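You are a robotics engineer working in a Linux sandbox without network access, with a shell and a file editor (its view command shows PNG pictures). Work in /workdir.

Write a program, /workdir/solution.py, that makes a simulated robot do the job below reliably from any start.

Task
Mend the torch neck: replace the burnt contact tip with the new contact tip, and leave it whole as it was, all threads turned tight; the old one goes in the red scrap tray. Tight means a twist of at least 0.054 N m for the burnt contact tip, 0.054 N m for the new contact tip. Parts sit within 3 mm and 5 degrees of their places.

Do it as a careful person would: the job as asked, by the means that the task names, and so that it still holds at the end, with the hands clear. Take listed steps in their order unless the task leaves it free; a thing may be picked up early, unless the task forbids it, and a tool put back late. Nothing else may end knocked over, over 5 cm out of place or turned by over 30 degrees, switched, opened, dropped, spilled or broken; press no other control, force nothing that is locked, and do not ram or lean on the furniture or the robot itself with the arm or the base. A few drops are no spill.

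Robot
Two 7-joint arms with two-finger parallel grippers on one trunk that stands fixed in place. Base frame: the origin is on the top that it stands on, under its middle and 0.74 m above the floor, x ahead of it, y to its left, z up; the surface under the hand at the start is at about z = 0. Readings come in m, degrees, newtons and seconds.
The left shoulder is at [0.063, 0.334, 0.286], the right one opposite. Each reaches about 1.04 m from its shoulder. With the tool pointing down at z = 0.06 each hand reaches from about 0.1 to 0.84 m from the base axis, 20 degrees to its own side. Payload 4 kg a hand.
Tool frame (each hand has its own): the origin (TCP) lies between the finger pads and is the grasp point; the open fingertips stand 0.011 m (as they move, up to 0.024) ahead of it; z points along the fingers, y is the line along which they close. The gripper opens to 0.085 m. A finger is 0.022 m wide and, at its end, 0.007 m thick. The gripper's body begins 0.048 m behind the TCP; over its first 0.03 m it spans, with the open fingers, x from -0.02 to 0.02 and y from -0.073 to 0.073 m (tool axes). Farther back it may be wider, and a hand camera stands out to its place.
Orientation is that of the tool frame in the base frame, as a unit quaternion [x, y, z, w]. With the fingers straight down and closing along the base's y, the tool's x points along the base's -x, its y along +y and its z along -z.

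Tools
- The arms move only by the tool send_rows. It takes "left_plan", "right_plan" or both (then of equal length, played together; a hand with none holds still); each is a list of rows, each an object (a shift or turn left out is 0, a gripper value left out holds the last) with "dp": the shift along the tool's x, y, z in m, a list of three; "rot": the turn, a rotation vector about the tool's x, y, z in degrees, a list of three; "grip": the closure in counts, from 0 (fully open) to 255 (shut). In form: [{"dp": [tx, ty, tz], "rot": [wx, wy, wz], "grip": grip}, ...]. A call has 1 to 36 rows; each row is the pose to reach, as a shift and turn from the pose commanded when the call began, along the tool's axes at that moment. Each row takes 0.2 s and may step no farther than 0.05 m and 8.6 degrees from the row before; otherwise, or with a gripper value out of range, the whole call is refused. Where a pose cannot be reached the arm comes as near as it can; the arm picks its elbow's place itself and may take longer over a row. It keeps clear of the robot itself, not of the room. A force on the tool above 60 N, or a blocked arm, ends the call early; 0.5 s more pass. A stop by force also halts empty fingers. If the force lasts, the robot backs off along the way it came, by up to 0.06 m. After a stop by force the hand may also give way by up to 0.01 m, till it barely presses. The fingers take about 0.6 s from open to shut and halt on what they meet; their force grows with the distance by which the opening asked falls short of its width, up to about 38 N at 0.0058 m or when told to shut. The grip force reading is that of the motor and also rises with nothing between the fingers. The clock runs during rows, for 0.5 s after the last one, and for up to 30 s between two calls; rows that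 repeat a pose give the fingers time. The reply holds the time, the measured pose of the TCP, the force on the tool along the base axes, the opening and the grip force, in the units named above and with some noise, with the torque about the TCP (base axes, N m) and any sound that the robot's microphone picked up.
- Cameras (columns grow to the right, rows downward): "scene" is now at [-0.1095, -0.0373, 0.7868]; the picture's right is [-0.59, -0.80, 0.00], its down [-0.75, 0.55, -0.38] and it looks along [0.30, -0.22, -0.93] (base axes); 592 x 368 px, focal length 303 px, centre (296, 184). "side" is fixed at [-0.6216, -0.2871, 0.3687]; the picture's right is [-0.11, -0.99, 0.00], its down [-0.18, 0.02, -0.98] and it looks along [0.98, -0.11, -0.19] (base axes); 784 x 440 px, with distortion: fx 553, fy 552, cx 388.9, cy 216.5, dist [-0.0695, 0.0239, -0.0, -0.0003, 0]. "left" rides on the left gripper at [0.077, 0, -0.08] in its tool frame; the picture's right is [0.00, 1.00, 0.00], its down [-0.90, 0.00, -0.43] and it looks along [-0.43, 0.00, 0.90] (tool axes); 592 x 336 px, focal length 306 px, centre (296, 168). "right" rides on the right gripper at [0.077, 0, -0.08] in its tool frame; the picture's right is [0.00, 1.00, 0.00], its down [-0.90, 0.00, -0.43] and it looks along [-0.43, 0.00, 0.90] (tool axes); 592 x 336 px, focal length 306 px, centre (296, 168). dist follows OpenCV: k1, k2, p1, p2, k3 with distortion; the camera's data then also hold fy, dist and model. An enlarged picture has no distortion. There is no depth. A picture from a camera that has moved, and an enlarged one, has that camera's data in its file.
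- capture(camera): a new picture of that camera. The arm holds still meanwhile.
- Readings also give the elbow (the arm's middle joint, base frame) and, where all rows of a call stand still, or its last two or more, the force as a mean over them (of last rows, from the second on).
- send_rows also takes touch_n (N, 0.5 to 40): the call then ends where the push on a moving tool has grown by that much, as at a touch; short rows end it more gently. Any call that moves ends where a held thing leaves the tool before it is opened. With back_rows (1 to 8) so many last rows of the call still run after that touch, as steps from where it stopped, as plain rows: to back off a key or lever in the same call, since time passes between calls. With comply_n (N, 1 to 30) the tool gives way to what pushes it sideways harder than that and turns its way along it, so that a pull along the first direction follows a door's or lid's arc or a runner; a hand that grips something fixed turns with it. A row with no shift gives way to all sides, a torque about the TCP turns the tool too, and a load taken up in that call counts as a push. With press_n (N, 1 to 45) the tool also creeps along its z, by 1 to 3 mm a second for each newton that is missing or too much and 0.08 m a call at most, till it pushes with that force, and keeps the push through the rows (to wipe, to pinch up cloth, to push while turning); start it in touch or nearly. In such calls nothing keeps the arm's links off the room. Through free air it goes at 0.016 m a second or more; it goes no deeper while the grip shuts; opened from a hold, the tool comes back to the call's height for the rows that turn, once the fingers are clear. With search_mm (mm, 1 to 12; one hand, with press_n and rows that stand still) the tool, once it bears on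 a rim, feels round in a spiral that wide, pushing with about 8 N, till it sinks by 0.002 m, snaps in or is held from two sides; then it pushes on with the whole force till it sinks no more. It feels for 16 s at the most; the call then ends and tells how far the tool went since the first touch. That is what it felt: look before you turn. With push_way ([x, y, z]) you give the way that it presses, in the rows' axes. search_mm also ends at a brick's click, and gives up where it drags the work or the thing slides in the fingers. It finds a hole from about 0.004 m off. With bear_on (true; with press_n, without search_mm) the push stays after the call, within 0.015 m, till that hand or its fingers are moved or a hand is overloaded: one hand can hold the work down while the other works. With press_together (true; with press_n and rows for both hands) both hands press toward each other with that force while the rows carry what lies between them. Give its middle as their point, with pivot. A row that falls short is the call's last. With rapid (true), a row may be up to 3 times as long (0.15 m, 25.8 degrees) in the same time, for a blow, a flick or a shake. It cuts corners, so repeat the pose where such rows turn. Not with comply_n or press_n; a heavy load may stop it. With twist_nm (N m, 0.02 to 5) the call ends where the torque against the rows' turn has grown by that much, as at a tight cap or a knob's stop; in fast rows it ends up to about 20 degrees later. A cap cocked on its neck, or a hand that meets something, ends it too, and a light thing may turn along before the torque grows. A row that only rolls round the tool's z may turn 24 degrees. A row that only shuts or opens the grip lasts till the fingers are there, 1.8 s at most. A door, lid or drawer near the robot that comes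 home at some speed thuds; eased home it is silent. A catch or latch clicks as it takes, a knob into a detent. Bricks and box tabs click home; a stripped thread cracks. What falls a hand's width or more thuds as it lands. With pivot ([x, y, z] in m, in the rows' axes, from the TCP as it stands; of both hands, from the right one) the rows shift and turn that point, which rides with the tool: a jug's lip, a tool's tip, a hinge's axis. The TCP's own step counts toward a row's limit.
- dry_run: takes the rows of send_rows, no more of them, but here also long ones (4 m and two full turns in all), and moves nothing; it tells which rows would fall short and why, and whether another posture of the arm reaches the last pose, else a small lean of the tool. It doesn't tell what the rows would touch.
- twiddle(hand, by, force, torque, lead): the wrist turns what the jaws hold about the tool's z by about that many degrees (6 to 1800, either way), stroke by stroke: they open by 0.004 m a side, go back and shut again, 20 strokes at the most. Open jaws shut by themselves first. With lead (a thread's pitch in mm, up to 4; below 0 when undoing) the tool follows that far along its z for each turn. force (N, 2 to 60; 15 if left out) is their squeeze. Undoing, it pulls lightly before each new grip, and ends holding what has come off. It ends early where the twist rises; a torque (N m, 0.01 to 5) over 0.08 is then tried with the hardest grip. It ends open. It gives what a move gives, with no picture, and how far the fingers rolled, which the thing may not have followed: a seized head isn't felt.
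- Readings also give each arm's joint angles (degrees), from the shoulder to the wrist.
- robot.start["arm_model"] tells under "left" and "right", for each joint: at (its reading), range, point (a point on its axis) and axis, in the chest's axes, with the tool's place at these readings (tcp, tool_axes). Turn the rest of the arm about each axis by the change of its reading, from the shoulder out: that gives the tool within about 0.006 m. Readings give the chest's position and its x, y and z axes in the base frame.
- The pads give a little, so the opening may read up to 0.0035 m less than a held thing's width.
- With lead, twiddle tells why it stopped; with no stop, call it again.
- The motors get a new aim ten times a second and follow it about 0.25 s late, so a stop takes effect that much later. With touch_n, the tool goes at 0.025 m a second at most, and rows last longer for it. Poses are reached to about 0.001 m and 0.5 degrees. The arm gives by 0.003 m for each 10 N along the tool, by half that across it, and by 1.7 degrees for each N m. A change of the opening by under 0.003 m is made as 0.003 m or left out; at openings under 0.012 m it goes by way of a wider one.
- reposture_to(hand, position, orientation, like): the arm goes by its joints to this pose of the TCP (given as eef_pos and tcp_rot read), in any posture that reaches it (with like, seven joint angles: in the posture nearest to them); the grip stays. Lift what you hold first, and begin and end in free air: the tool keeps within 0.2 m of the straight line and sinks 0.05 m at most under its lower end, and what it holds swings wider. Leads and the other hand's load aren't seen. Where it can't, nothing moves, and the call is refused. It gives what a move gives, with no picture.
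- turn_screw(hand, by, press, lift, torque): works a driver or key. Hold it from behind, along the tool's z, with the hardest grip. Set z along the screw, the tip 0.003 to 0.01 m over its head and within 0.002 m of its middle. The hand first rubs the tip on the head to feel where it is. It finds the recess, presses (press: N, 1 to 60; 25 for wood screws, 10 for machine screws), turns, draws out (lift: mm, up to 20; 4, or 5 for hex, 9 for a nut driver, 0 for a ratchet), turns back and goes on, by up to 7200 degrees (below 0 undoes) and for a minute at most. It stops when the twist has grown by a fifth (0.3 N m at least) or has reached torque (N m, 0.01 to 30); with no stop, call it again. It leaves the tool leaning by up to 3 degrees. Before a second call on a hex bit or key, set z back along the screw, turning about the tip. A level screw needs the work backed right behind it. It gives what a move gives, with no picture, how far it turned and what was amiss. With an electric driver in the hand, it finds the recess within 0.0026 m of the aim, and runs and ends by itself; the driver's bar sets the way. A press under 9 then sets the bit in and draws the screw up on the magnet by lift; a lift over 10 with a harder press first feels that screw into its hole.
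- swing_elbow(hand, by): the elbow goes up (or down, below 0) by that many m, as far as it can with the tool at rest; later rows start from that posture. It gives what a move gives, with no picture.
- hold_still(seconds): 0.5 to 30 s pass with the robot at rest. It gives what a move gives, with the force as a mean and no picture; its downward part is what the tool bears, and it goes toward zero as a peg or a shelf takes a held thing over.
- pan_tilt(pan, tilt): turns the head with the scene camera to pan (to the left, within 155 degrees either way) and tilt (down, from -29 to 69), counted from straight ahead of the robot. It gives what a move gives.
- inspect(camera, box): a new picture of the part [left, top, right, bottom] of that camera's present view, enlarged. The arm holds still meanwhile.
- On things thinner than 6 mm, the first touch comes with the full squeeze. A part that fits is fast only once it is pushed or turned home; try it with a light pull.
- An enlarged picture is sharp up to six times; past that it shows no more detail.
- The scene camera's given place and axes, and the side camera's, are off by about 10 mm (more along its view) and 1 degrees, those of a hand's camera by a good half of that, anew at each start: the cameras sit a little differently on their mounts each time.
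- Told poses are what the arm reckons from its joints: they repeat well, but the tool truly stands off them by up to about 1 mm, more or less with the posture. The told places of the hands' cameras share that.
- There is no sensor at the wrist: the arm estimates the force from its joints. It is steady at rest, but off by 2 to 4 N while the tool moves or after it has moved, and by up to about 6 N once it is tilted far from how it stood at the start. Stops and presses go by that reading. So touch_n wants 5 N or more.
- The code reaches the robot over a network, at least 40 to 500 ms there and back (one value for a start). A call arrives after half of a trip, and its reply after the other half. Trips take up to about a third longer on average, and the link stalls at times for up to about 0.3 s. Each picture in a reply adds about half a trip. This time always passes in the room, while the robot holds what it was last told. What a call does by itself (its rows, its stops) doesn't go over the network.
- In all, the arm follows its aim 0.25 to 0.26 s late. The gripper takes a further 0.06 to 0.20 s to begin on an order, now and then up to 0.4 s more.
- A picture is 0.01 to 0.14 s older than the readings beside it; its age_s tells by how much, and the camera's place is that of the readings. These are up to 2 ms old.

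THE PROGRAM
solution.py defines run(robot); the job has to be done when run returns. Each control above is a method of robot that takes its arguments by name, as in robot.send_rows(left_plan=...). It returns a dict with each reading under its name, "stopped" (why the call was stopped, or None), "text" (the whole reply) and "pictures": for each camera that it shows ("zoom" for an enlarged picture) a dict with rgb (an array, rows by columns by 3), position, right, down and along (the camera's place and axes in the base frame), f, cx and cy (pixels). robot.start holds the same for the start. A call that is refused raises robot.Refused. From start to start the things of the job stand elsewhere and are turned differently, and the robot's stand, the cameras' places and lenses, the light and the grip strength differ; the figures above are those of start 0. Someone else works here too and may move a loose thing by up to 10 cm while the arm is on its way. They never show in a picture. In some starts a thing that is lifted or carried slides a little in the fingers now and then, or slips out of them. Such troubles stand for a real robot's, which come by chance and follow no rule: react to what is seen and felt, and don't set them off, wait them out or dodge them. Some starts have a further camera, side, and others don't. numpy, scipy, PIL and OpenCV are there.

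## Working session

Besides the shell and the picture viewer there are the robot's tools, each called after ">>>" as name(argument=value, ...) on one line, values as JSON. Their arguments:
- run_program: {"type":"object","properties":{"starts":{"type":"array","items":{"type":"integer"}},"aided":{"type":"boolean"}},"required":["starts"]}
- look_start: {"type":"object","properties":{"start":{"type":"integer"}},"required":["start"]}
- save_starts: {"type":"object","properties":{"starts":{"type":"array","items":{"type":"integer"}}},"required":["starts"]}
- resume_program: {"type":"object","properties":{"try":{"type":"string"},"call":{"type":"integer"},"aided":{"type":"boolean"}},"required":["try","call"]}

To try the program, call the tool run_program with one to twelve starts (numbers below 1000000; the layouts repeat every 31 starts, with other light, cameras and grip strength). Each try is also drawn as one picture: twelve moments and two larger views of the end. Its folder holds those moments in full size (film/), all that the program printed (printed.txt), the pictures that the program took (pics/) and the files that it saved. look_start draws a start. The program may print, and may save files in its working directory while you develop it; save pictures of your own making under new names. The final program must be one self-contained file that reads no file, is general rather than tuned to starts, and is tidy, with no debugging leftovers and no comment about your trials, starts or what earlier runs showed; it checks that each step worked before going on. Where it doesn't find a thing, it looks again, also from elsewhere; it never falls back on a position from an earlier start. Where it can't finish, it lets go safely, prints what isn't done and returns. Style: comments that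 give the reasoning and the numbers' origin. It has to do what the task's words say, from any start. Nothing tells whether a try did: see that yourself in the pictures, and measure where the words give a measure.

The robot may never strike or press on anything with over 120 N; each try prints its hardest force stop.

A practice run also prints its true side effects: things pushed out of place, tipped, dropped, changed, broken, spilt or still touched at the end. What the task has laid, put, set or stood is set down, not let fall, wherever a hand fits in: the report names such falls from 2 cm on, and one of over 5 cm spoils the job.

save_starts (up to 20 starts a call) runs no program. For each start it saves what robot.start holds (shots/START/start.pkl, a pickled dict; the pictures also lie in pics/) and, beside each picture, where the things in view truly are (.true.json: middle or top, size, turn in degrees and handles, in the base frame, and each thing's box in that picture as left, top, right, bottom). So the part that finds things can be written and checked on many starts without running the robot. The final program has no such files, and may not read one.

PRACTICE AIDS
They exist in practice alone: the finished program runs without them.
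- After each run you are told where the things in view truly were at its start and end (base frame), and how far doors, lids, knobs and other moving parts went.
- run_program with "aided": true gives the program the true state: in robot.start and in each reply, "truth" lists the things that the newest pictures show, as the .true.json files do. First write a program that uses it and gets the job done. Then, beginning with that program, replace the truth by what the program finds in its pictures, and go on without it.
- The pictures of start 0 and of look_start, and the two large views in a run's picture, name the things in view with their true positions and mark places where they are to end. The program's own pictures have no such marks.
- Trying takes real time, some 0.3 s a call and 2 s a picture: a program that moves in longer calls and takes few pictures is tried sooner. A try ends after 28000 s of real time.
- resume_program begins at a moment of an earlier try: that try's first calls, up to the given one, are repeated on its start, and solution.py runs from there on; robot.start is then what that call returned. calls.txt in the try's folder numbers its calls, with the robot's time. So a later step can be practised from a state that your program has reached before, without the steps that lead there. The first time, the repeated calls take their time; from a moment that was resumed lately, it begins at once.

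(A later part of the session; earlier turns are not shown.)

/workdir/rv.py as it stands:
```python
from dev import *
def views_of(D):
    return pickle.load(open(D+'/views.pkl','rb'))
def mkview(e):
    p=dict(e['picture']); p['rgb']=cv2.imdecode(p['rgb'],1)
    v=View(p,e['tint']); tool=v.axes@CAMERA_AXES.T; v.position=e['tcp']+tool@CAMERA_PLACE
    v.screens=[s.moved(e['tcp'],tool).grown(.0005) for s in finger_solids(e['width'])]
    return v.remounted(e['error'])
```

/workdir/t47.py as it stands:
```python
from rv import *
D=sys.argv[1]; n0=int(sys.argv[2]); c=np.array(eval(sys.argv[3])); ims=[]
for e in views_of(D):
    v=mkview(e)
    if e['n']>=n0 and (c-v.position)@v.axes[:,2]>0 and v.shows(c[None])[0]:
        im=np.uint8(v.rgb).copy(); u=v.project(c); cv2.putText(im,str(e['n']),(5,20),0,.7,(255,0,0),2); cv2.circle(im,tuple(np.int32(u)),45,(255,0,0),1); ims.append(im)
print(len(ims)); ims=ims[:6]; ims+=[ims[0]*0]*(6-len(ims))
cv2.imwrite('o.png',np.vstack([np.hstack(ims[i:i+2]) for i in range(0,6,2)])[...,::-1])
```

>>> run_program(starts=[170,171,172,173,174,175], aided=true)

```text
start 170: the program ran to its end; ended at 349 s after 105 calls; force stops 0; side effects: none; picture: runs/047_start170/film.png
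truly, at the start (base frame, m): new contact tip middle [0.063, -0.107, 0.008], turned -127.0 degrees; torch nozzle middle [0.025, -0.18, 0.103], turned -45.0 degrees; scrap top [0.241, -0.402, 0.004], turned -67.0 degrees; leaflet middle [0.287, -0.179, 0.133], turned -46.0 degrees; red scrap tray middle [0.241, -0.402, 0.013], turned -67.0 degrees
truly, at the end (base frame, m): new contact tip middle [0.063, -0.107, 0.008], turned -127.0 degrees; torch nozzle middle [0.255, 0.09, 0.039], turned -145.0 degrees; scrap top [0.241, -0.402, 0.004], turned -67.0 degrees; leaflet middle [0.287, -0.179, 0.133], turned -46.0 degrees; red scrap tray middle [0.241, -0.402, 0.013], turned -67.0 degrees; star knob middle [-0.194, 0.138, 0.016], turned -45.0 degrees
Setback: the nozzle is no longer where it was
Traceback (most recent call last):
  File "solution.py", line 2116, in run
    try: _run(_spy)
         ~~~~^^^^^^
  File "solution.py", line 2030, in run
    Job(robot).do()
    ~~~~~~~~~~~~~^^
  File "solution.py", line 2163, in do
    self.attempt(self.take_off_nozzle); self.unscrew(OLD_TIP)
                                        ~~~~~~~~~~~~^^^^^^^^^
  File "solution.py", line 2073, in g
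    try: r = f(self, *a, **k)
             ~^^^^^^^^^^^^^^^
  File "solution.py", line 1846, in unscrew
    raise Setback(f"the {part.name} didn't come off")
<run_path>.Setback: the burnt contact tip didn't come off

END 349.1 s 105 calls 0 refused; cpu 17 | leaf [-5.  1.] -1.8 tray [-0.  5.] holder [0. 1.] turn 1800

start 171: the program ran to its end; ended at 607 s after 317 calls; force stops 0; side effects: tn burnt on the floor; picture: runs/047_start171/film.png
truly, at the start (base frame, m): new contact tip middle [0.064, -0.204, 0.018], turned 17.0 degrees; torch nozzle middle [0.025, -0.18, 0.103], turned -45.0 degrees; scrap top [0.172, -0.429, 0.004], turned -54.0 degrees; leaflet middle [0.35, -0.121, 0.133], turned -59.0 degrees
truly, at the end (base frame, m): new contact tip middle [0.063, -0.202, 0.018], turned 72.0 degrees; torch nozzle middle [0.225, -0.23, 0.039], turned -28.0 degrees; scrap top [0.172, -0.429, 0.004], turned -54.0 degrees; red scrap tray middle [0.172, -0.429, 0.013], turned -54.0 degrees; leaflet middle [0.35, -0.121, 0.133], turned -59.0 degrees
![95] heard: thud
DRILL bur ok  at 95 32s [0.161, -0.153, 0.008] 98 slant 89
DRILL bur ok  at 118 32s [0.144, -0.081, 0.008] 98 slant 87
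![146] heard: thud
DRILL bur ok  at 146 37s [-0.111, -0.17, 0.008] 98 slant 125
![176] heard: thud, thud
Setback: didn't find the burnt contact tip
Setback: didn't find the burnt contact tip
DRILL bur FAIL at 175 236s [-0.513, -0.207, -0.732] 98 slant 125
END 606.7 s 317 calls 0 refused; cpu 32 | leaf [-4.  3.] 0.8 tray None holder [0. 1.] turn 1200 rise bur None rise bur None

start 172: the program ran to its end; ended at 1482 s after 570 calls; force stops 0; side effects: tn burnt on the floor; picture: runs/047_start172/film.png
truly, at the start (base frame, m): new contact tip middle [0.022, -0.088, 0.008], turned -34.0 degrees; torch nozzle middle [0.025, -0.18, 0.103], turned -45.0 degrees; scrap top [0.267, -0.413, 0.004], turned -35.0 degrees; leaflet middle [0.298, -0.111, 0.133], turned -42.0 degrees; red scrap tray middle [0.267, -0.413, 0.013], turned -35.0 degrees
truly, at the end (base frame, m): new contact tip middle [0.022, -0.088, 0.008], turned -34.0 degrees; torch nozzle middle [0.164, -0.142, 0.03], turned -38.0 degrees; scrap top [0.267, -0.413, 0.004], turned -35.0 degrees; red scrap tray middle [0.267, -0.413, 0.013], turned -35.0 degrees; leaflet middle [0.301, -0.109, 0.133], turned -43.0 degrees
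![42] stopped (left hand): the held thing left the tool; the commanded pose is now the measured one
Setback: the nozzle slipped out of the fingers
Setback: didn't find the nozzle
Setback: didn't find the nozzle
Setback: didn't find the nozzle
![375] stopped in row 1 (left hand): the held thing left the tool; the commanded pose is now the measured one
DRILL bur ok  at 374 22s [0.025, -0.18, 0.124] 0 slant 0
DRILL bur ok  at 393 34s [0.058, -0.128, 0.008] 98 slant 104
![420] heard: thud
![421] heard: thud, thud
Setback: didn't find the burnt contact tip
Setback: didn't find the burnt contact tip
DRILL bur FAIL at 420 335s [-0.372, -0.147, -0.732] 98 slant 104
END 1481.8 s 570 calls 0 refused; cpu 1145 | leaf [-5. -2.] 0.0 tray [ 7. -1.] holder [1. 1.] turn 1200 rise bur 4.6

start 173: the program ran to its end; ended at 542 s after 253 calls; force stops 0; side effects: tn burnt is still touched; picture: runs/047_start173/film.png
truly, at the start (base frame, m): new contact tip middle [0.084, 0.073, 0.008], turned -78.0 degrees; torch nozzle middle [0.11, -0.155, 0.103], turned 90.0 degrees; scrap top [0.014, 0.203, 0.004], turned 80.0 degrees
truly, at the end (base frame, m): gas diffuser middle [0.11, -0.155, 0.091], turned 90.0 degrees; new contact tip middle [0.084, 0.073, 0.008], turned -78.0 degrees; torch nozzle middle [0.189, -0.236, 0.039], turned 86.0 degrees; burnt contact tip middle [0.008, -0.143, 0.035], turned -127.0 degrees; scrap top [0.014, 0.203, 0.004], turned 80.0 degrees; leaflet middle [-0.218, 0.001, 0.133], turned 78.0 degrees; clamp bar middle [0.04, -0.61, 0.007], turned 88.0 degrees; star knob middle [0.04, -0.535, 0.016], turned 90.0 degrees; red scrap tray middle [0.014, 0.203, 0.013], turned 80.0 degrees
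![79] heard: thud
DRILL bur ok  at 79 44s [0.101, -0.107, 0.031] 0 slant 0
DRILL bur ok  at 112 32s [0.198, -0.1, 0.008] 98 slant 84
![167] stopped in row 2 (left hand): the held thing left the tool; the commanded pose is now the measured one
Setback: the burnt contact tip slipped out of the fingers
DRILL bur ok  at 136 98s [0.059, -0.146, 0.013] 119 slant 102
![194] heard: thud
DRILL bur ok  at 194 52s [-0.02, -0.259, 0.008] 98 slant 60
DRILL bur ok  at 230 33s [0.002, -0.14, 0.008] 98 slant 85
END 541.7 s 252 calls 1 refused; cpu 32 | leaf [ 2. -7.] 0.1 tray [-7.  1.] holder None turn 1200 rise bur None

start 174: the program ran to its end; ended at 647 s after 306 calls; force stops 0; side effects: tn burnt on the floor; picture: runs/047_start174/film.png
truly, at the start (base frame, m): new contact tip middle [0.179, -0.357, 0.008], turned -125.0 degrees; torch nozzle middle [0.025, -0.18, 0.103], turned -45.0 degrees; burnt contact tip middle [0.025, -0.18, 0.119], turned -45.0 degrees; scrap top [0.291, -0.457, 0.004], turned -19.0 degrees; leaflet middle [0.361, -0.147, 0.133], turned -61.0 degrees; red scrap tray middle [0.291, -0.457, 0.013], turned -19.0 degrees
truly, at the end (base frame, m): gas diffuser middle [0.025, -0.18, 0.091], turned -45.0 degrees; new contact tip middle [0.179, -0.357, 0.008], turned -125.0 degrees; torch nozzle middle [0.075, -0.08, 0.039], turned 15.0 degrees; burnt contact tip middle [-0.17, -0.222, -0.732], turned -75.0 degrees; scrap top [0.291, -0.457, 0.004], turned -19.0 degrees; red scrap tray middle [0.291, -0.457, 0.013], turned -19.0 degrees; leaflet middle [0.361, -0.147, 0.133], turned -61.0 degrees
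![87] heard: thud
DRILL bur ok  at 87 26s [0.177, -0.218, 0.008] 98 slant 103
![136] stopped in row 2 (left hand): the held thing left the tool; the commanded pose is now the measured one
Setback: the burnt contact tip slipped out of the fingers
DRILL bur ok  at 113 48s [0.147, -0.1, 0.008] 98 slant 90
![157] heard: thud
DRILL bur ok  at 157 42s [-0.085, -0.199, 0.008] 98 slant 121
![181] heard: thud stopped (left hand): the held thing left the tool; the commanded pose is now the measured one
natural slip
Setback: didn't find the burnt contact tip
Setback: didn't find the burnt contact tip
DRILL bur FAIL at 183 264s [-0.17, -0.222, -0.732] 98 slant 121
END 646.4 s 306 calls 0 refused; cpu 116 | leaf [-1. -1.] -0.6 tray [4. 1.] holder [-1. -2.] turn 1200

start 175: the program ran to its end; ended at 761 s after 353 calls; force stops 0; side effects: tn burnt on the floor; picture: runs/047_start175/film.png
truly, at the start (base frame, m): new contact tip middle [0.059, -0.223, 0.017], turned -58.0 degrees; torch nozzle middle [0.025, -0.18, 0.103], turned -45.0 degrees; scrap top [0.227, -0.389, 0.004], turned -64.0 degrees; leaflet middle [0.386, -0.068, 0.133], turned -24.0 degrees
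truly, at the end (base frame, m): gas diffuser middle [0.025, -0.18, 0.091], turned -45.0 degrees; new contact tip middle [0.059, -0.223, 0.017], turned -60.0 degrees; torch nozzle middle [0.074, -0.079, 0.039], turned 55.0 degrees; scrap top [0.227, -0.389, 0.004], turned -64.0 degrees; red scrap tray middle [0.227, -0.389, 0.013], turned -64.0 degrees; leaflet middle [0.386, -0.068, 0.133], turned -24.0 degrees
DRILL bur ok  at 85 56s [0.097, -0.132, 0.008] 98 slant 92
![116] heard: thud
DRILL bur ok  at 116 48s [-0.061, -0.113, 0.008] 98 slant 85
DRILL bur ok  at 151 52s [0.089, -0.143, 0.008] 98 slant 103
![182] heard: thud
![183] heard: thud, thud, thud
Setback: didn't find the burnt contact tip
Setback: didn't find the burnt contact tip
DRILL bur FAIL at 182 329s [0.377, -0.134, -0.732] 98 slant 103
END 760.3 s 353 calls 0 refused; cpu 51 | leaf [-7. -1.] -2.0 tray [ 7. -6.] holder [0. 2.] turn 1080 rise bur None rise bur None rise bur None rise bur None
```

```bash
cd /workdir && awk '/> take_off_nozzle/,0' runs/047_start170/log.txt | cut -c1-260 | awk '!/fit/ || / sup (0\.[3-9]|1)/' | head -90
```

```text
> take_off_nozzle
> nozzle_spots
< nozzle_spots 2.2 
> take_upright nozzle
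> take nozzle
  [30] 51s send_ 1  [ 0.0672 -0.0975  0.1357] [ -0.1   0.1 -90.2] w 0.0444 F [0.3, 1.7, -0.1] q [ 90  28   2 105  -1  47   3]
  [31] 52s repos 0  [ 0.0562 -0.1447  0.1895] [ -4.1   0.6 -91.7] w 0.0439 F [0.2, -1.0, 0.6] q [92 26  3 96 -3 54  4]
  [32] 55s repos 0  [ 0.0421 -0.1347  0.1892] [   4.7   -0.7 -138.3] w 0.0439 F [0.2, -0.4, 0.4] q [91 31 -3 88  2 66 44]
  [33] 57s repos 0  [ 0.0254 -0.1806  0.1872] [   0.3   -0.1 -140.1] w 0.0439 F [-0.3, 0.7, 0.9] q [92 34 -4 83  2 64 44]
  [35] 59s send_ 4  [ 0.0252 -0.1799  0.1671] [  -0.3    0.1 -140. ] w 0.0439 F [1.8, 0.1, -0.5] q [91 34 -4 86  2 60 44]
  [36] 65s send_ 30 {'touch_n': 8} [ 0.0257 -0.1796  0.1086] [  -0.3    0.1 -140.1] w 0.0439 F [1.0, -2.0, 0.2] q [92 39 -3 90  2 51 45]
  [37] 67s send_ 1  [ 0.0256 -0.1797  0.1087] [  -0.3    0.1 -140. ] w 0.0297 F [0.9, -1.4, 0.1] q [92 39 -3 90  2 51 45]
  [38] 69s send_ 3  [ 0.0255 -0.1795  0.121 ] [  -0.3    0.1 -140. ] w 0.0299 F [0.9, 0.4, 1.2] q [92 38 -3 89  2 53 45]
  [39] 71s send_ 5  [ 0.025  -0.179   0.2131] [  -0.4    0.1 -140.1] w 0.0297 F [-0.6, -1.4, -2.3] q [92 31 -3 82  1 67 45] heard: pop
> set_down
< go 3.6 False
  [40] 78s repos 0  [-0.003 -0.175  0.32 ] [  -2.1   -8.9 -149.5] w 0.0297 F [2.3, -0.5, -1.1] q [100  28  -4  69  11  84  45]
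  [41] 84s repos 0  [0.1695 0.2255 0.3226] [16.1  8.8 13.1] w 0.0288 F [-0.1, -0.4, -2.2] q [ 50  -8  -1 114   4  92 -64]
  [42] 90s repos 0  [0.2554 0.0901 0.0839] [ -0.1   0.1 109.8] w 0.0288 F [0.1, 0.3, -1.4] q [  52   23    2  130   -2   27 -158]
> is_bare
  [45] capture left
< is_bare 0.1 True
> lower
  [46] 94s send_ 1  [0.2554 0.0902 0.0722] [ -0.    0.2 110.4] w 0.0288 F [0.5, -2.2, -2.3] q [  52   25    2  130   -2   25 -158]
  [47] 97s send_ 17 {'touch_n': 6.0} [0.2557 0.0898 0.0512] [ -0.    0.2 110.4] w 0.0288 F [0.8, -0.3, -0.5] q [  54   28    4  131   -6   20 -155] stopped in row 13 TOUCH
  [49] 100s send_ 6 {'touch_n': 9.0} [0.2555 0.0897 0.051 ] [  0.1   0.1 110.4] w 0.0288 F [0.2, -0.1, -0.5] q [  54   28    4  131   -6   20 -155] stopped in row 4 TOUCH
  [51] 102s send_ 1  [0.2556 0.0896 0.051 ] [  0.1   0.1 110.4] w 0.0444 F [0.6, -0.2, -0.8] q [  54   28    4  131   -6   20 -155]
  [52] 104s send_ 4  [0.2554 0.0899 0.1264] [ -0.    0.2 110.4] w 0.0444 F [1.7, 0.8, -0.6] q [  56   17    7  127   -4   37 -157]
> look_again nozzle
  [54] inspect left
   fit nozzle 1 [0.2539 0.0929 0.0447] tilt 0.1 to -34 sup 0.34 moved [-1.7  3.3 -1.1] TRUE [0.255, 0.09, 0.039] 0
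Setback: the nozzle is no longer where it was
> back_off
> take_off_nozzle
> locate nozzle
> look_at
  [56] 109s repos 0  [0.2557 0.0808 0.1284] [ 0.   0.2 89.8] w 0.0444 F [-0.8, 0.3, 1.6] q [  53   17    2  125   -1   38 -140]
  [58] capture left
  [60] inspect left
   fit nozzle 1 [0.2547 0.0893 0.0387] tilt 1.7 to 71 sup 1.0 moved [-0.2 -0.6 -0. ] TRUE [0.255, 0.09, 0.039] 0
> unscrew burnt contact tip
> turn_tip burnt contact tip
  [61] 115s send_ 1  [0.2556 0.0809 0.1284] [ 0.  -0.  89.9] w 0.0265 F [-1.1, 0.2, 1.6] q [  53   17    2  125   -1   38 -140]
< go 3.0 False
  [62] 122s repos 0  [0.3733 0.0092 0.336 ] [ -9.2   2.4 102.6] w 0.0265 F [-1.0, -0.3, -0.4] q [  42   16    4   84  -10   77 -140]
  [63] 125s repos 0  [ 0.1317 -0.1131  0.3354] [-4.5  6.8 32.3] w 0.0265 F [0.3, 0.4, -0.7] q [  75   17   -1   82   -8   79 -106]
  [64] 128s repos 0  [ 0.0254 -0.1803  0.1812] [ -0.   -0.2 -20. ] w 0.0265 F [1.6, 0.2, -0.5] q [ 93  34  -1  84   1  62 -75]
  [66] 133s send_ 23 {'touch_n': 8} [ 0.0253 -0.18    0.1356] [ -0.   -0.2 -20. ] w 0.0265 F [1.3, 0.8, -0.3] q [ 93  37  -1  88   1  56 -75]
  [67] 141s twidd 0 {'by': -90, 'force': 40} [ 0.0249 -0.18    0.136 ] [-0.1 -0.1 70.2] w 0.0189 F [-0.1, 0.9, 1.4] q [ 106   38   21   88  -15   57 -152] fingers rolled: -90.0 strokes: 2
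  [68] 144s send_ 12  [ 0.0257 -0.1795  0.136 ] [  0.2   0.1 -20.1] w 0.0189 F [0.3, -1.2, 0.8] q [ 92  37  -4  87   2  56 -76]
  [69] 152s twidd 0 {'by': -90, 'force': 40} [ 0.0252 -0.1799  0.1366] [ 0.  -0.  69.9] w 0.0189 F [-1.6, -0.4, 1.7] q [ 106   37   20   88  -14   57 -152] fingers rolled: -90.0 strokes: 2
  [70] 155s send_ 12  [ 0.0252 -0.1806  0.1369] [  0.2   0.2 -20.1] w 0.0189 F [0.4, 0.6, 0.2] q [ 91  37  -4  87   3  56 -76]
  [71] 163s twidd 0 {'by': -90, 'force': 40} [ 0.0252 -0.1798  0.1364] [ 0.1  0.1 69.9] w 0.0189 F [0.1, 0.7, 1.9] q [ 106   37   20   88  -14   57 -152] fingers rolled: -90.0 strokes: 2
  [72] 166s send_ 12  [ 0.0247 -0.1802  0.1362] [ -0.2   0.  -20.3] w 0.0189 F [0.0, -0.8, -0.3] q [ 91  37  -4  88   3  55 -76]
  [73] 174s twidd 0 {'by': -90, 'force': 40} [ 0.0249 -0.1799  0.1371] [-0.1  0.1 70. ] w 0.0189 F [0.8, 1.2, 0.1] q [ 106   37   20   88  -14   57 -152] fingers rolled: -90.0 strokes: 2
  [74] 177s send_ 12  [ 0.0251 -0.1799  0.137 ] [  0.2  -0.2 -20.3] w 0.0189 F [-0.4, 0.5, 0.3] q [ 91  37  -4  87   3  56 -76]
  [75] 185s twidd 0 {'by': -90, 'force': 40} [ 0.0253 -0.179   0.1378] [ 0.1  0.1 70. ] w 0.0189 F [0.1, 0.2, 0.3] q [ 106   37   19   88  -14   57 -152] fingers rolled: -90.0 strokes: 2
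  [76] 188s send_ 12  [ 0.0248 -0.1801  0.137 ] [  0.2  -0.2 -20.1] w 0.0189 F [1.1, 0.2, -0.8] q [ 91  37  -4  87   3  56 -76]
  [77] 196s twidd 0 {'by': -90, 'force': 40} [ 0.0252 -0.1799  0.1383] [-0.1  0.1 70. ] w 0.0189 F [1.1, -0.1, -0.4] q [ 105   37   19   88  -14   57 -152] fingers rolled: -90.0 strokes: 2
  [78] 199s send_ 12  [ 0.0254 -0.1809  0.1385] [ -0.2  -0.2 -20.1] w 0.0189 F [1.1, -0.5, -1.1] q [ 91  37  -5  87   4  56 -76]
  [79] 207s twidd 0 {'by': -90, 'force': 40} [ 0.0252 -0.1794  0.1386] [ 0.1 -0.2 69.9] w 0.0189 F [-2.2, 1.7, -0.4] q [ 105   37   19   88  -13   57 -153] fingers rolled: -90.0 strokes: 2
  [80] 210s send_ 12  [ 0.0253 -0.1804  0.1386] [ -0.   -0.1 -20.1] w 0.0189 F [0.1, -0.9, -0.2] q [ 91  37  -5  87   4  56 -77]
  [81] 218s twidd 0 {'by': -90, 'force': 40} [ 0.0253 -0.1796  0.1391] [-0.1 -0.1 70. ] w 0.0189 F [-0.1, -1.4, 0.5] q [ 105   37   19   88  -13   57 -153] fingers rolled: -90.0 strokes: 2
  [82] 221s send_ 12  [ 0.0248 -0.1799  0.1388] [  0.1  -0.1 -20. ] w 0.0189 F [1.4, 1.0, -0.9] q [ 91  37  -5  87   4  56 -77]
  [83] 228s twidd 0 {'by': -90, 'force': 40} [ 0.0251 -0.1801  0.1393] [ 0.1 -0.1 69.8] w 0.0189 F [-0.9, -0.4, -1.4] q [ 105   37   18   88  -13   57 -153] fingers rolled: -90.0 strokes: 2
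  [84] 232s send_ 12  [ 0.0253 -0.1801  0.1394] [  0.   -0.  -19.8] w 0.0189 F [0.3, 2.4, -1.0] q [ 91  37  -5  87   4  56 -77]
  [85] 240s twidd 0 {'by': -90, 'force': 40} [ 0.0251 -0.1799  0.1398] [-0.1  0.1 70. ] w 0.0189 F [0.7, 2.2, -1.5] q [ 105   37   18   88  -13   57 -153] fingers rolled: -90.0 strokes: 2
  [86] 243s send_ 12  [ 0.026  -0.1804  0.1396] [  0.2   0.2 -20. ] w 0.0189 F [-1.0, 0.2, 0.2] q [ 90  37  -5  87   4  56 -77]
  [87] 250s twidd 0 {'by': -90, 'force': 40} [ 0.0252 -0.1796  0.14  ] [ 0.  -0.  69.9] w 0.0189 F [1.4, 2.0, 1.0] q [ 105   37   18   88  -13   57 -153] fingers rolled: -90.0 strokes: 2
  [88] 254s send_ 12  [ 0.0254 -0.1805  0.1394] [ -0.1   0.1 -20. ] w 0.0189 F [0.5, -0.8, -2.8] q [ 90  37  -5  87   4  56 -77]
  [89] 261s twidd 0 {'by': -90, 'force': 40} [ 0.0251 -0.1798  0.14  ] [-0.1  0.2 70.2] w 0.0189 F [-0.8, 0.6, -2.1] q [ 105   37   18   88  -13   57 -153] fingers rolled: -90.0 strokes: 2
  [90] 265s send_ 12  [ 0.0251 -0.1803  0.1403] [  0.3  -0.2 -19.8] w 0.0189 F [0.3, -1.3, 0.6] q [ 90  37  -5  87   4  57 -77]
  [91] 272s twidd 0 {'by': -90, 'force': 40} [ 0.0249 -0.1801  0.1404] [ 0.1 -0.1 70. ] w 0.0189 F [-0.7, 0.1, -1.3] q [ 105   37   18   88  -13   57 -153] fingers rolled: -90.0 strokes: 2
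  [92] 276s send_ 12  [ 0.0254 -0.1802  0.1409] [  0.2  -0.  -20.1] w 0.0189 F [-0.7, 0.9, -1.1] q [ 90  37  -6  87   4  57 -77]
  [93] 283s twidd 0 {'by': -90, 'force': 40} [ 0.0252 -0.1796  0.1411] [-0.2  0.  70. ] w 0.0189 F [0.4, 0.2, 0.8] q [ 105   37   18   88  -13   57 -153] fingers rolled: -90.0 strokes: 2
  [94] 287s send_ 12  [ 0.0254 -0.18    0.1416] [  0.2  -0.3 -20. ] w 0.0189 F [0.1, 0.2, 0.2] q [ 90  37  -6  87   4  57 -77]
  [95] 294s twidd 0 {'by': -90, 'force': 40} [ 0.0247 -0.1795  0.1416] [ 0.2 -0.  70. ] w 0.0189 F [0.9, 0.0, -0.1] q [ 105   37   18   88  -12   58 -153] fingers rolled: -90.0 strokes: 2
  [96] 298s send_ 12  [ 0.0252 -0.1794  0.1412] [  0.1  -0.2 -20.1] w 0.0189 F [1.0, 1.0, -0.5] q [ 90  37  -6  87   4  57 -77]
  [97] 305s twidd 0 {'by': -90, 'force': 40} [ 0.0255 -0.1796  0.1416] [ 0.1  0.1 69.6] w 0.0189 F [-0.7, 1.1, 0.9] q [ 104   37   18   88  -13   58 -153] fingers rolled: -90.0 strokes: 2
  [98] 309s send_ 12  [ 0.0253 -0.1801  0.1423] [  0.3  -0.2 -20. ] w 0.0189 F [0.2, -0.5, 1.0] q [ 90  37  -6  87   4  57 -77]
  [99] 316s twidd 0 {'by': -90, 'force': 40} [ 0.0255 -0.1797  0.1422] [-0.3 -0.  70. ] w 0.0189 F [0.4, -1.4, 0.0] q [ 105   37   18   88  -12   57 -154] fingers rolled: -90.0 strokes: 2
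  [100] 320s send_ 12  [ 0.0256 -0.1795  0.1427] [  0.2  -0.2 -19.8] w 0.0189 F [0.3, 0.8, 1.1] q [ 90  37  -6  87   4  57 -78]
  [101] 327s twidd 0 {'by': -90, 'force': 40} [ 0.0254 -0.1799  0.1432] [ 0.1  0.1 70.2] w 0.0189 F [-0.1, 1.0, -1.1] q [ 104   37   18   88  -12   58 -154] fingers rolled: -90.0 strokes: 2
  [102] 330s send_ 12  [ 0.0251 -0.1798  0.1428] [  0.1  -0.2 -20.3] w 0.0189 F [-0.3, 0.9, -1.1] q [ 90  37  -6  87   4  57 -77]
  [103] 338s twidd 0 {'by': -90, 'force': 40} [ 0.0253 -0.1797  0.1431] [ 0.1 -0.1 69.9] w 0.0189 F [0.8, 1.7, -1.2] q [ 105   37   18   88  -12   58 -154] fingers rolled: -90.0 strokes: 2
  [104] 341s send_ 12  [ 0.026  -0.1802  0.1437] [  0.2  -0.  -20.1] w 0.0189 F [0.5, 1.2, 1.4] q [ 90  37  -6  87   4  57 -77]
  [105] 349s twidd 0 {'by': -90, 'force': 40} [ 0.0255 -0.1798  0.1435] [ 0. -0. 70.] w 0.0189 F [1.6, 0.0, -1.1] q [ 104   37   18   88  -12   58 -154] fingers rolled: -90.0 strokes: 2
Traceback (most recent call last):
  File "solution.py", line 2116, in run
    try: _run(_spy)
```

```bash
cd /workdir && awk '/> take_off_nozzle/,0' runs/047_start172/log.txt | cut -c1-170 | awk '!/fit/ || / sup (0\.[3-9]|1)/' | head -32; grep "^<" runs/047_start172/log.txt | sort -k3 -n -r | head -8; python3 t47.py runs/047_start172 42 "[0.164, -0.142, 0.03]"
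```

```text
> take_off_nozzle
> nozzle_spots
< nozzle_spots 2.2 
> take_upright nozzle
> take nozzle
  [32] 51s send_ 1  [ 0.0572 -0.1107  0.129 ] [  12.9   12.5 -150.2] w 0.044 F [0.3, -1.8, -0.3] q [ 82  39   0  89 -11  68  73]
  [33] 52s repos 0  [ 0.0651 -0.1242  0.2012] [   9.9    7.9 -156.8] w 0.044 F [-0.7, -1.3, 0.4] q [83 33 -2 83 -6 75 74]
  [34] 54s repos 0  [ 0.0559 -0.1593  0.2017] [   4.2    2.6 -162.8] w 0.044 F [-0.2, 0.8, -0.1] q [90 32  2 82 -4 70 76]
  [35] 55s repos 0  [ 0.0255 -0.1806  0.1876] [   0.2   -0.2 -169.8] w 0.044 F [1.0, 0.4, -0.2] q [93 33 -1 83  1 64 75]
  [37] 57s send_ 5  [ 0.0258 -0.1799  0.1667] [  -0.1    0.2 -170.2] w 0.044 F [0.0, 0.6, 1.1] q [93 34 -2 86  1 60 76]
  [38] 64s send_ 30 {'touch_n': 8} [ 0.0251 -0.1806  0.1087] [  -0.1    0.2 -170.2] w 0.044 F [0.0, -0.6, 1.1] q [92 39 -2 89  2 52 75]
  [39] 65s send_ 1  [ 0.0252 -0.1806  0.1087] [  -0.2    0.2 -170.2] w 0.0296 F [-0.2, -0.4, 1.4] q [92 39 -2 90  2 51 75]
  [40] 66s send_ 3  [ 0.0254 -0.1805  0.1204] [  -0.2    0.2 -170.2] w 0.0296 F [0.1, -0.2, -0.5] q [92 38 -2 89  2 53 75] heard: pop
  [41] 68s send_ 5  [ 0.0255 -0.1803  0.213 ] [  -0.2    0.2 -170.2] w 0.026 F [0.1, -1.1, -1.8] q [92 32 -2 81  1 67 76]
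> set_down
  [42] 70s repos 0  [ 0.0964 -0.1447  0.2011] [  -1.3    2.  -151.1] w 0.0 F [-0.7, 0.6, 0.6] q [82 27 -3 91 -1 60 67] stopped (left hand): the held thing left the tool; 
![42] stopped (left hand): the held thing left the tool; the commanded pose is now the measured one
Setback: the nozzle slipped out of the fingers
> back_off
  [45] 74s send_ 1  [ 0.0954 -0.1452  0.2011] [  -1.3    1.9 -151.4] w 0.026 F [0.1, 0.6, 0.6] q [83 28 -2 91 -1 61 67]
> take_off_nozzle
> locate nozzle
> look_at
  [46] 76s repos 0  [ 0.1031 -0.1404  0.1283] [   0.2    0.2 -150. ] w 0.026 F [1.4, -0.7, 1.9] q [83 33 -2 96  1 51 64]
  [48] capture left
> look_at
  [49] 80s repos 0  [ 0.1607 -0.1543  0.1474] [  -0.1    0.1 -119.9] w 0.026 F [0.6, 0.8, 0.5] q [78 34 -1 90  0 55 42]
  [51] capture left
  [53] inspect left
> look_at
  [54] 87s repos 0  [ 0.0598 -0.1268  0.1485] [   0.    17.6 -149.8] w 0.026 F [-0.3, -0.3, -1.2] q [ 80  32   2  97 -22  57  86]
  [56] capture left
< look_at 9.5 
< look_at 8.8 
< look_at 8.4 
< look_at 7.8 
< look_at 5.3 
< go 4.5 False
< go 4.4 False
< go 4.3 False
29
```

View /workdir/o.png

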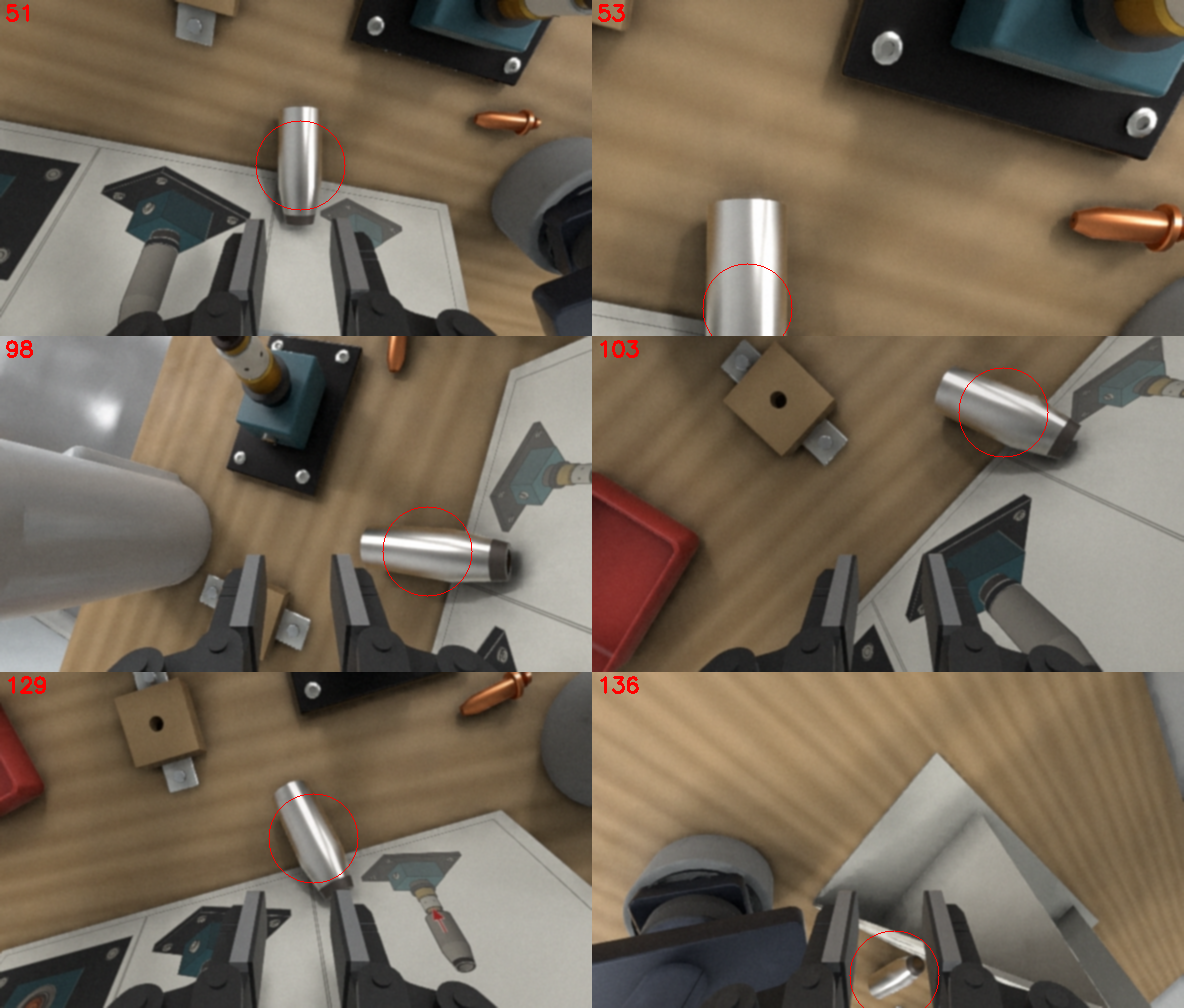

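```bash
cd /workdir && for by in -60 -90 -120 -150; do echo "by $by:"; grep -l "'by': $by, 'force': 40" runs/0[2-4]*/log.txt | while read f; do echo -n "$(echo $f | sed 's/runs.//;s/.log.txt//'):$(grep -c "'by': $by, 'force': 40" $f)$(grep -q 'come off' $f || echo FAIL) "; done; echo; done; grep -h "come off" runs/045_start157/log.txt runs/047_start175/log.txt | cut -c1-400; grep -h "twidd" runs/047_start175/log.txt | cut -c1-120,170-260; ls runs/047_start170/film; tail -5 runs/047_start170/calls.txt
```

```text
by -60:

by -90:
047_start170:20 
by -120:
025_start62:10 025_start64:9 025_start65:10 028_start45:9 028_start53:10 028_start62:10 029_start64:9 029_start65:9 029_start67:10 029_start69:9 029_start70:9 029_start71:10 030_start75:10 030_start77:10 030_start78:9 030_start79:10 030_start81:9 031_start106:9 031_start108:10 031_start109:9 031_start110:9 031_start112:10 031_start113:9 031_start114:9 031_start116:9 042_start121:10 042_start122:10 043_start131:9 043_start138:9 043_start139:10 043_start147:10 043_start152:10 043_start153:10 045_start157:10 045_start160:10 045_start162:10 045_start163:10 045_start164:9 047_start171:10 047_start172:10 047_start174:10 047_start175:9 
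by -150:
025_start63:8 028_start63:8 029_start66:8 029_start68:8 029_start72:8 030_start73:8 030_start74:8 030_start80:8 031_start104:8 031_start105:8 031_start111:16 031_start117:8 042_start118:8 042_start119:8 042_start120:8 042_start123:8 043_start136:8 043_start142:8 043_start149:8 043_start150:8 043_start151:8 043_start154:8 045_start159:8 047_start173:8 
  [112] 283s twidd 0 {'by': -120, 'force': 40} [ 0.0248 -0.1806  0.1459] [   0.2    0.1 -139.7] w 0.012 F [-1.6, -0.9, -1.1] q [ 85  37 -15  86  11  58  37] fingers rolled: -120.0 strokes: 2 stopped: it has come off its thread and is still held
  [79] 242s twidd 0 {'by': -120, 'force': 40} [ 0.0254 -0.1806  0.1466] [   0.2    0.2 -140.2] w 0.0124 F [-0.7, -0.7, -0.8] q [ 86  37 -12  86   9  58  39] fingers rolled: -120.0 strokes: 2 stopped: it has come off its thread and is still held
  [63] 126s twidd 0 {'by': -120, 'force': 40} [ 0.0253 -0.1802  0.1374] [  -0.1    0.1 -140.2] w 0.0191 F [-2.3, 1.3, 0.: -120.0 strokes: 2
  [65] 141s twidd 0 {'by': -120, 'force': 40} [ 0.0253 -0.1805  0.1382] [   0.    -0.1 -139.8] w 0.0191 F [-1.8, 0.4, -0d: -120.0 strokes: 2
  [67] 156s twidd 0 {'by': -120, 'force': 40} [ 0.0253 -0.1805  0.1386] [  -0.     0.1 -139.8] w 0.0191 F [0.4, -0.3, -0d: -120.0 strokes: 2
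  [69] 170s twidd 0 {'by': -120, 'force': 40} [ 0.0253 -0.1804  0.1391] [   0.2   -0.2 -139.8] w 0.0191 F [-1.2, 0.6, -0.0 strokes: 2
  [71] 185s twidd 0 {'by': -120, 'force': 40} [ 0.0256 -0.1802  0.1391] [  -0.     0.1 -140.1] w 0.0191 F [-0.3, 2.3, -0.0 strokes: 2
  [73] 200s twidd 0 {'by': -120, 'force': 40} [ 0.0254 -0.1803  0.1394] [  -0.1   -0.  -140. ] w 0.0191 F [0.0, 0.8, -1.0 strokes: 2
  [75] 214s twidd 0 {'by': -120, 'force': 40} [ 0.0254 -0.1802  0.1402] [  -0.1    0.1 -139.9] w 0.0191 F [-0.5, 1.3, 0.0 strokes: 2
  [77] 229s twidd 0 {'by': -120, 'force': 40} [ 0.0255 -0.1803  0.1409] [   0.    -0.  -140.1] w 0.0191 F [-1.2, 0.5, 1.0 strokes: 2
  [79] 242s twidd 0 {'by': -120, 'force': 40} [ 0.0254 -0.1806  0.1466] [   0.2    0.2 -140.2] w 0.0124 F [-0.7, -0.7, -ed: -120.0 strokes: 2 stopped: it has come off its thread and is still held
00_0s.png
01_11s.png
02_35s.png
03_57s.png
04_78s.png
05_97s.png
06_133s.png
07_163s.png
08_196s.png
09_232s.png
10_305s.png
11_349s.png
101 327.3 s twiddle
102 330.5 s send_rows
103 338.0 s twiddle
104 341.2 s send_rows
105 349.1 s twiddle
```

View /workdir/runs/047_start170/film.png

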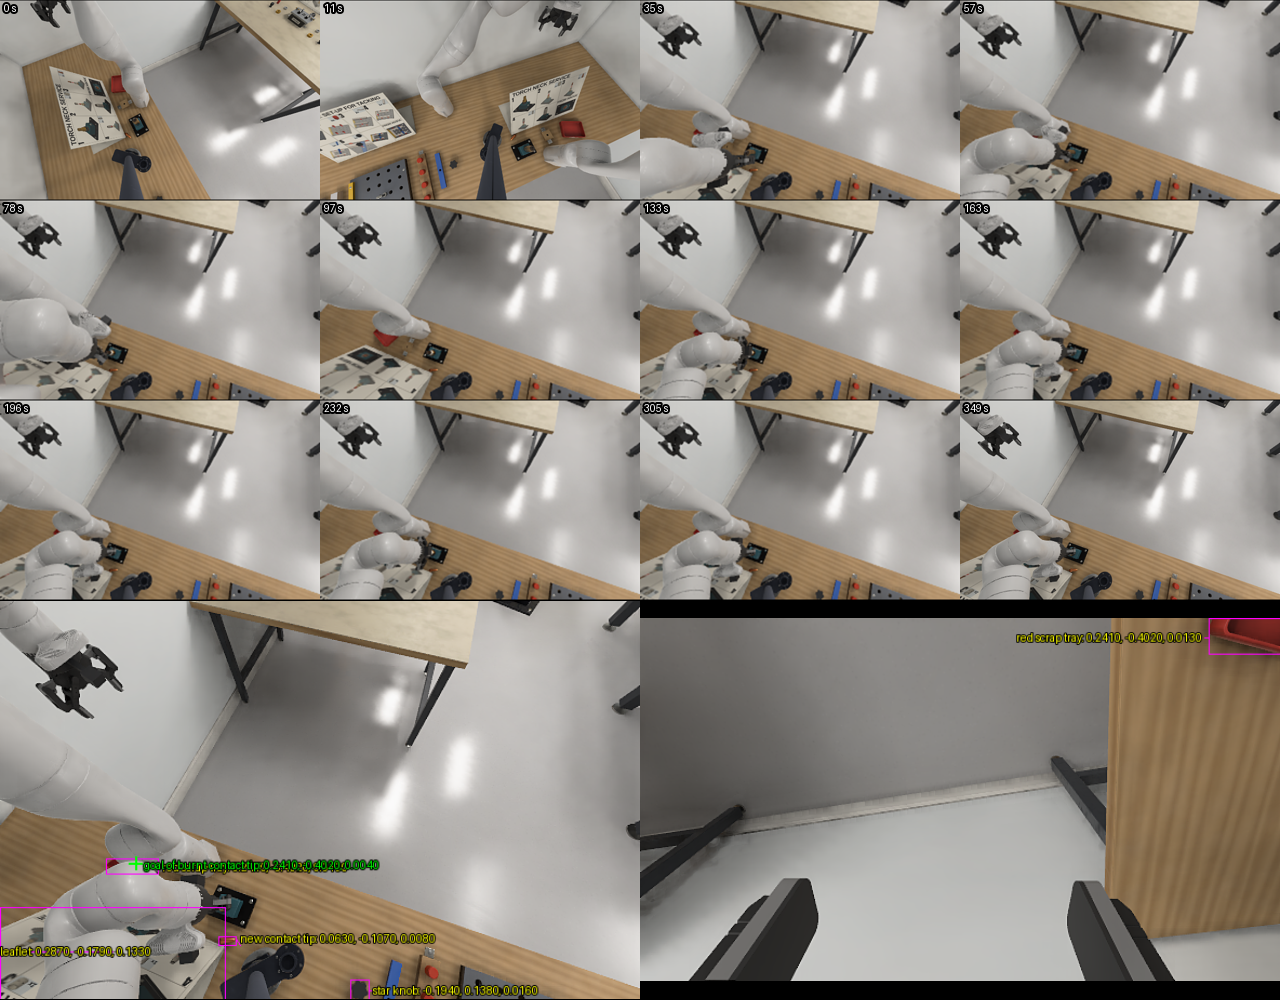

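```bash
cd /workdir && cat fake.py; cat f0.txt | head -8 | cut -c1-220
```

```text
from t11 import *
import io,contextlib as cl_
class Fake:
    class Refused(Exception): pass
    def __init__(s,start,K):
        s.start,s.K=start,K; s.q=np.radians(start['left_joint angles']); s.w=.085; s.job=None; s.legs=0; s.dist=0
        s.tcp,s.tool=(x[0] for x in K.forward(s.q)[:2])
    def reply(s,stopped=None,text=''):
        return {'stopped':stopped,'text':text,'left_eef_pos':list(s.tcp),'left_tcp_rot':list(Rotation.from_matrix(s.tool).as_quat()),'left_joint angles':list(np.degrees(s.q)),'left_gripper_width':s.w}
    def hold_still(s,seconds): return s.reply()
    def reposture_to(s,hand,position,orientation,like):
        s.dist+=np.abs(np.radians(like)-s.q).max(); s.legs+=1
        s.q=np.radians(like); s.tcp=np.array(position); s.tool=Rotation.from_quat(orientation).as_matrix(); return s.reply()
    def ends(s,plan):
        return np.array([s.tcp+s.tool@r.get('dp',[0,0,0]) for r in plan]),np.array([s.tool@Rotation.from_rotvec(r.get('rot',[0,0,0]),degrees=True).as_matrix() for r in plan])
    def dry_run(s,left_plan):
        q,sl=s.K.posture(*s.ends(left_plan),s.q[2]); return {'text':'every row is in reach' if sl.min()>0 else 'no'}
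    def send_rows(s,left_plan,**o):
        assert len(left_plan)<=36
        if 'grip' in left_plan[-1]:
            g=left_plan[-1]['grip']; s.w=.085*(1-g/255) if g<255 else s.next_w; return s.reply()
        P,R=s.ends(left_plan); s.tcp,s.tool=P[-1],R[-1]; st=None; h=s.job.hand
        if 'touch_n' in o and h.part:
            h.tcp,h.tool=s.tcp,s.tool; pose=h.part_pose(); low=min(x.skin(.003)[:,2].min() for x in h.part.solids_at(pose))
            fl=s.job.bench.floor_at(pose[0][None]*[1,1,0])[0] if not s.job.bench.over_neck(pose) else {NOZZLE:NOZZLE_SEAT}.get(h.part,TIP_LOOSE)
            if low<fl: s.tcp=s.tcp+(fl-low)*UP; st='touch'
        q,sl=s.K.posture(s.tcp[None],s.tool[None],s.q[2])
        if sl[0]<0: print('   !! slide out of reach',np.degrees(q[0]).round())
        s.q=q[0]; return s.reply(st)
    def twiddle(s,hand,by,lead,**o):
        s.tool=s.tool@turn(UP,by); q,sl=s.K.posture(s.tcp[None],s.tool[None],s.q[2]); s.q=q[0]; s.spans.append(by)
        return s.reply(None,'fingers rolled: 100 stopped: come off its thread rose to the torque')
def simulate(s,tip=None,seed=0,verbose=False,prepare=None):
    rng=np.random.default_rng(seed); K,b=bench_of(s); st=pickle.load(open(f'shots/{s%31}/start.pkl','rb'))
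    robot=Fake(st,K); robot.spans=[]; job=Job(robot); robot.job=job; sc=job.scout; job.bench=sc.bench=b; sc.hand=hand=Hand(robot,'left',b); notes=[]
    true={NEW_TIP:tip or tips[s],NOZZLE:NOZZLE.standing(b.clamp,NOZZLE_SEAT),OLD_TIP:OLD_TIP.standing(b.clamp,TIP_SEAT)}
    b.parts[NOZZLE]=true[NOZZLE]; b.parts[OLD_TIP]=true[OLD_TIP]
    class V: 
        def __init__(v): v.position=hand.tcp+hand.tool@CAMERA_PLACE
    def locate(part):
        b.forget(part)
        if not b.over_neck(true[part]): hand.look_at(true[part][0]*[1,1,0],.22)
        b.parts[part]=true[part]; sc.sightings[part]=[V()]
    sc.locate=locate; sc.look_again=lambda p:None; sc.measure_hold=lambda:None; sc.is_bare=lambda p:True; sc.neck_offset=lambda *a:np.zeros(3)
    sc.tray_holds=lambda p:(hand.look_at(b.tray*[1,1,0],.22),True)[1]
    sc.check_tray=lambda *a:b.tray
    hand.overview=lambda **k:None; globals()['find_tray']=lambda v:b.tray; Job.scrap_old_tip.__globals__['find_tray']=lambda v:b.tray
    def rise(part,last): b.parts[part]=part.standing(b.clamp,part.seat); return 0.
    sc.rise_on_neck=rise
    g=hand.grasp
    def grasp(part,hold):
        robot.next_w=hold.width; notes.append(f'{part.name[:3]}{hold.slant:.0f}'); return g(part,hold)
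    hand.grasp=grasp
    r=hand.release
    def release():
        part,pose=hand.part,hand.part_pose(); r()
        if not b.over_neck(pose) and not (part is NOZZLE and upright(pose)):
            if part is NEW_TIP: notes.append(f'@{pose[0][0]:.2f},{pose[0][1]:.2f},h{bearing(pose[1]):.0f},t{angle_between(pose[1],UP)-98:.0f}')
            pose=part.lying(pose[0]+rng.normal(0,.004,3),bearing(pose[1])+rng.normal(0,6),b.floor_at)
        elif part is NOZZLE and not b.over_neck(pose): notes.append(f'@{pose[0][0]:.2f},{pose[0][1]:.2f}')
        true[part]=pose
    hand.release=release
    fails=[0]; go=hand.go
    def go2(*a):
        ok=go(*a); fails[0]+=not ok; return ok
    hand.go=go2
    t=time.time(); out=io.StringIO(); done=0
    with cl_.redirect_stdout(sys.stdout if verbose else out):
        if prepare: steps=prepare(job,true)
        else: steps=(lambda:notes.append(hand.begin_turn(*[b.clamp*[1,1,0]+.29*UP+.03*level(bearing(K.shoulder-b.clamp))]*2,.085,(130,-130,90,-90,60,-60))[1]),job.get_ready,job.take_off_nozzle,job.scrap_old_tip,job.fit_new_tip,job.refit_nozzle,job.stand_clear)
        for step in steps:
            if not job.attempt(step,3): break
            done+=1
    print(s%31,'OK ' if done==len(steps) else f'FAIL{done}',f'{time.time()-t:.0f}s gofail {fails[0]} legs {robot.legs} {np.degrees(robot.dist)/20:.0f}s',robot.spans,*notes,out.getvalue().replace('\n','|').replace('Setback:','')[:300],flush=True)
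if __name__=='__main__':
    S=sorted(load_all(),key=lambda s:s%31)
    for s in S:
        if len(sys.argv)<2 or str(s%31) in sys.argv[1:] or sys.argv[1]==['even','odd'][s%31%2]: simulate(s)
0 OK  15s gofail 0 legs 42 75s [-120, 120] 130 noz0 @0.23,-0.28 bur0 new90 @0.22,-0.20,h120,t-0 new54 noz0 
2 OK  14s gofail 0 legs 47 112s [-120, 120] 130 noz0 @0.08,-0.08 bur0 new119 @0.14,-0.19,h30,t10 new54 noz0 
4 OK  9s gofail 0 legs 41 64s [-150, 150] 130 noz0 @0.19,-0.23 bur0 new74 @0.19,-0.12,h15,t-0 new50 noz0 
6 OK  10s gofail 0 legs 38 73s [-150, 150] 130 noz0 @0.19,-0.23 bur0 new74 @0.18,-0.05,h0,t-0 new50 noz0 
8 OK  16s gofail 0 legs 44 87s [-120, 120] 130 noz0 @0.08,-0.08 bur0 new105 @0.16,-0.20,h75,t-0 new50 noz0 
10 OK  13s gofail 0 legs 37 73s [-150, 150] 130 noz0 @0.05,-0.10 bur0 new93 @0.21,0.02,h-15,t-0 new50 noz0 
12 OK  12s gofail 0 legs 51 62s [-150, 150] 130 noz0 @0.19,-0.23 bur0 new111 @0.17,-0.05,h30,t-0 new50 noz0 
14 OK  24s gofail 1 legs 46 83s [-120, 120] 130 noz0 @0.23,-0.31 bur0 new90 @-0.09,-0.15,h15,t10 new54 noz0 
```

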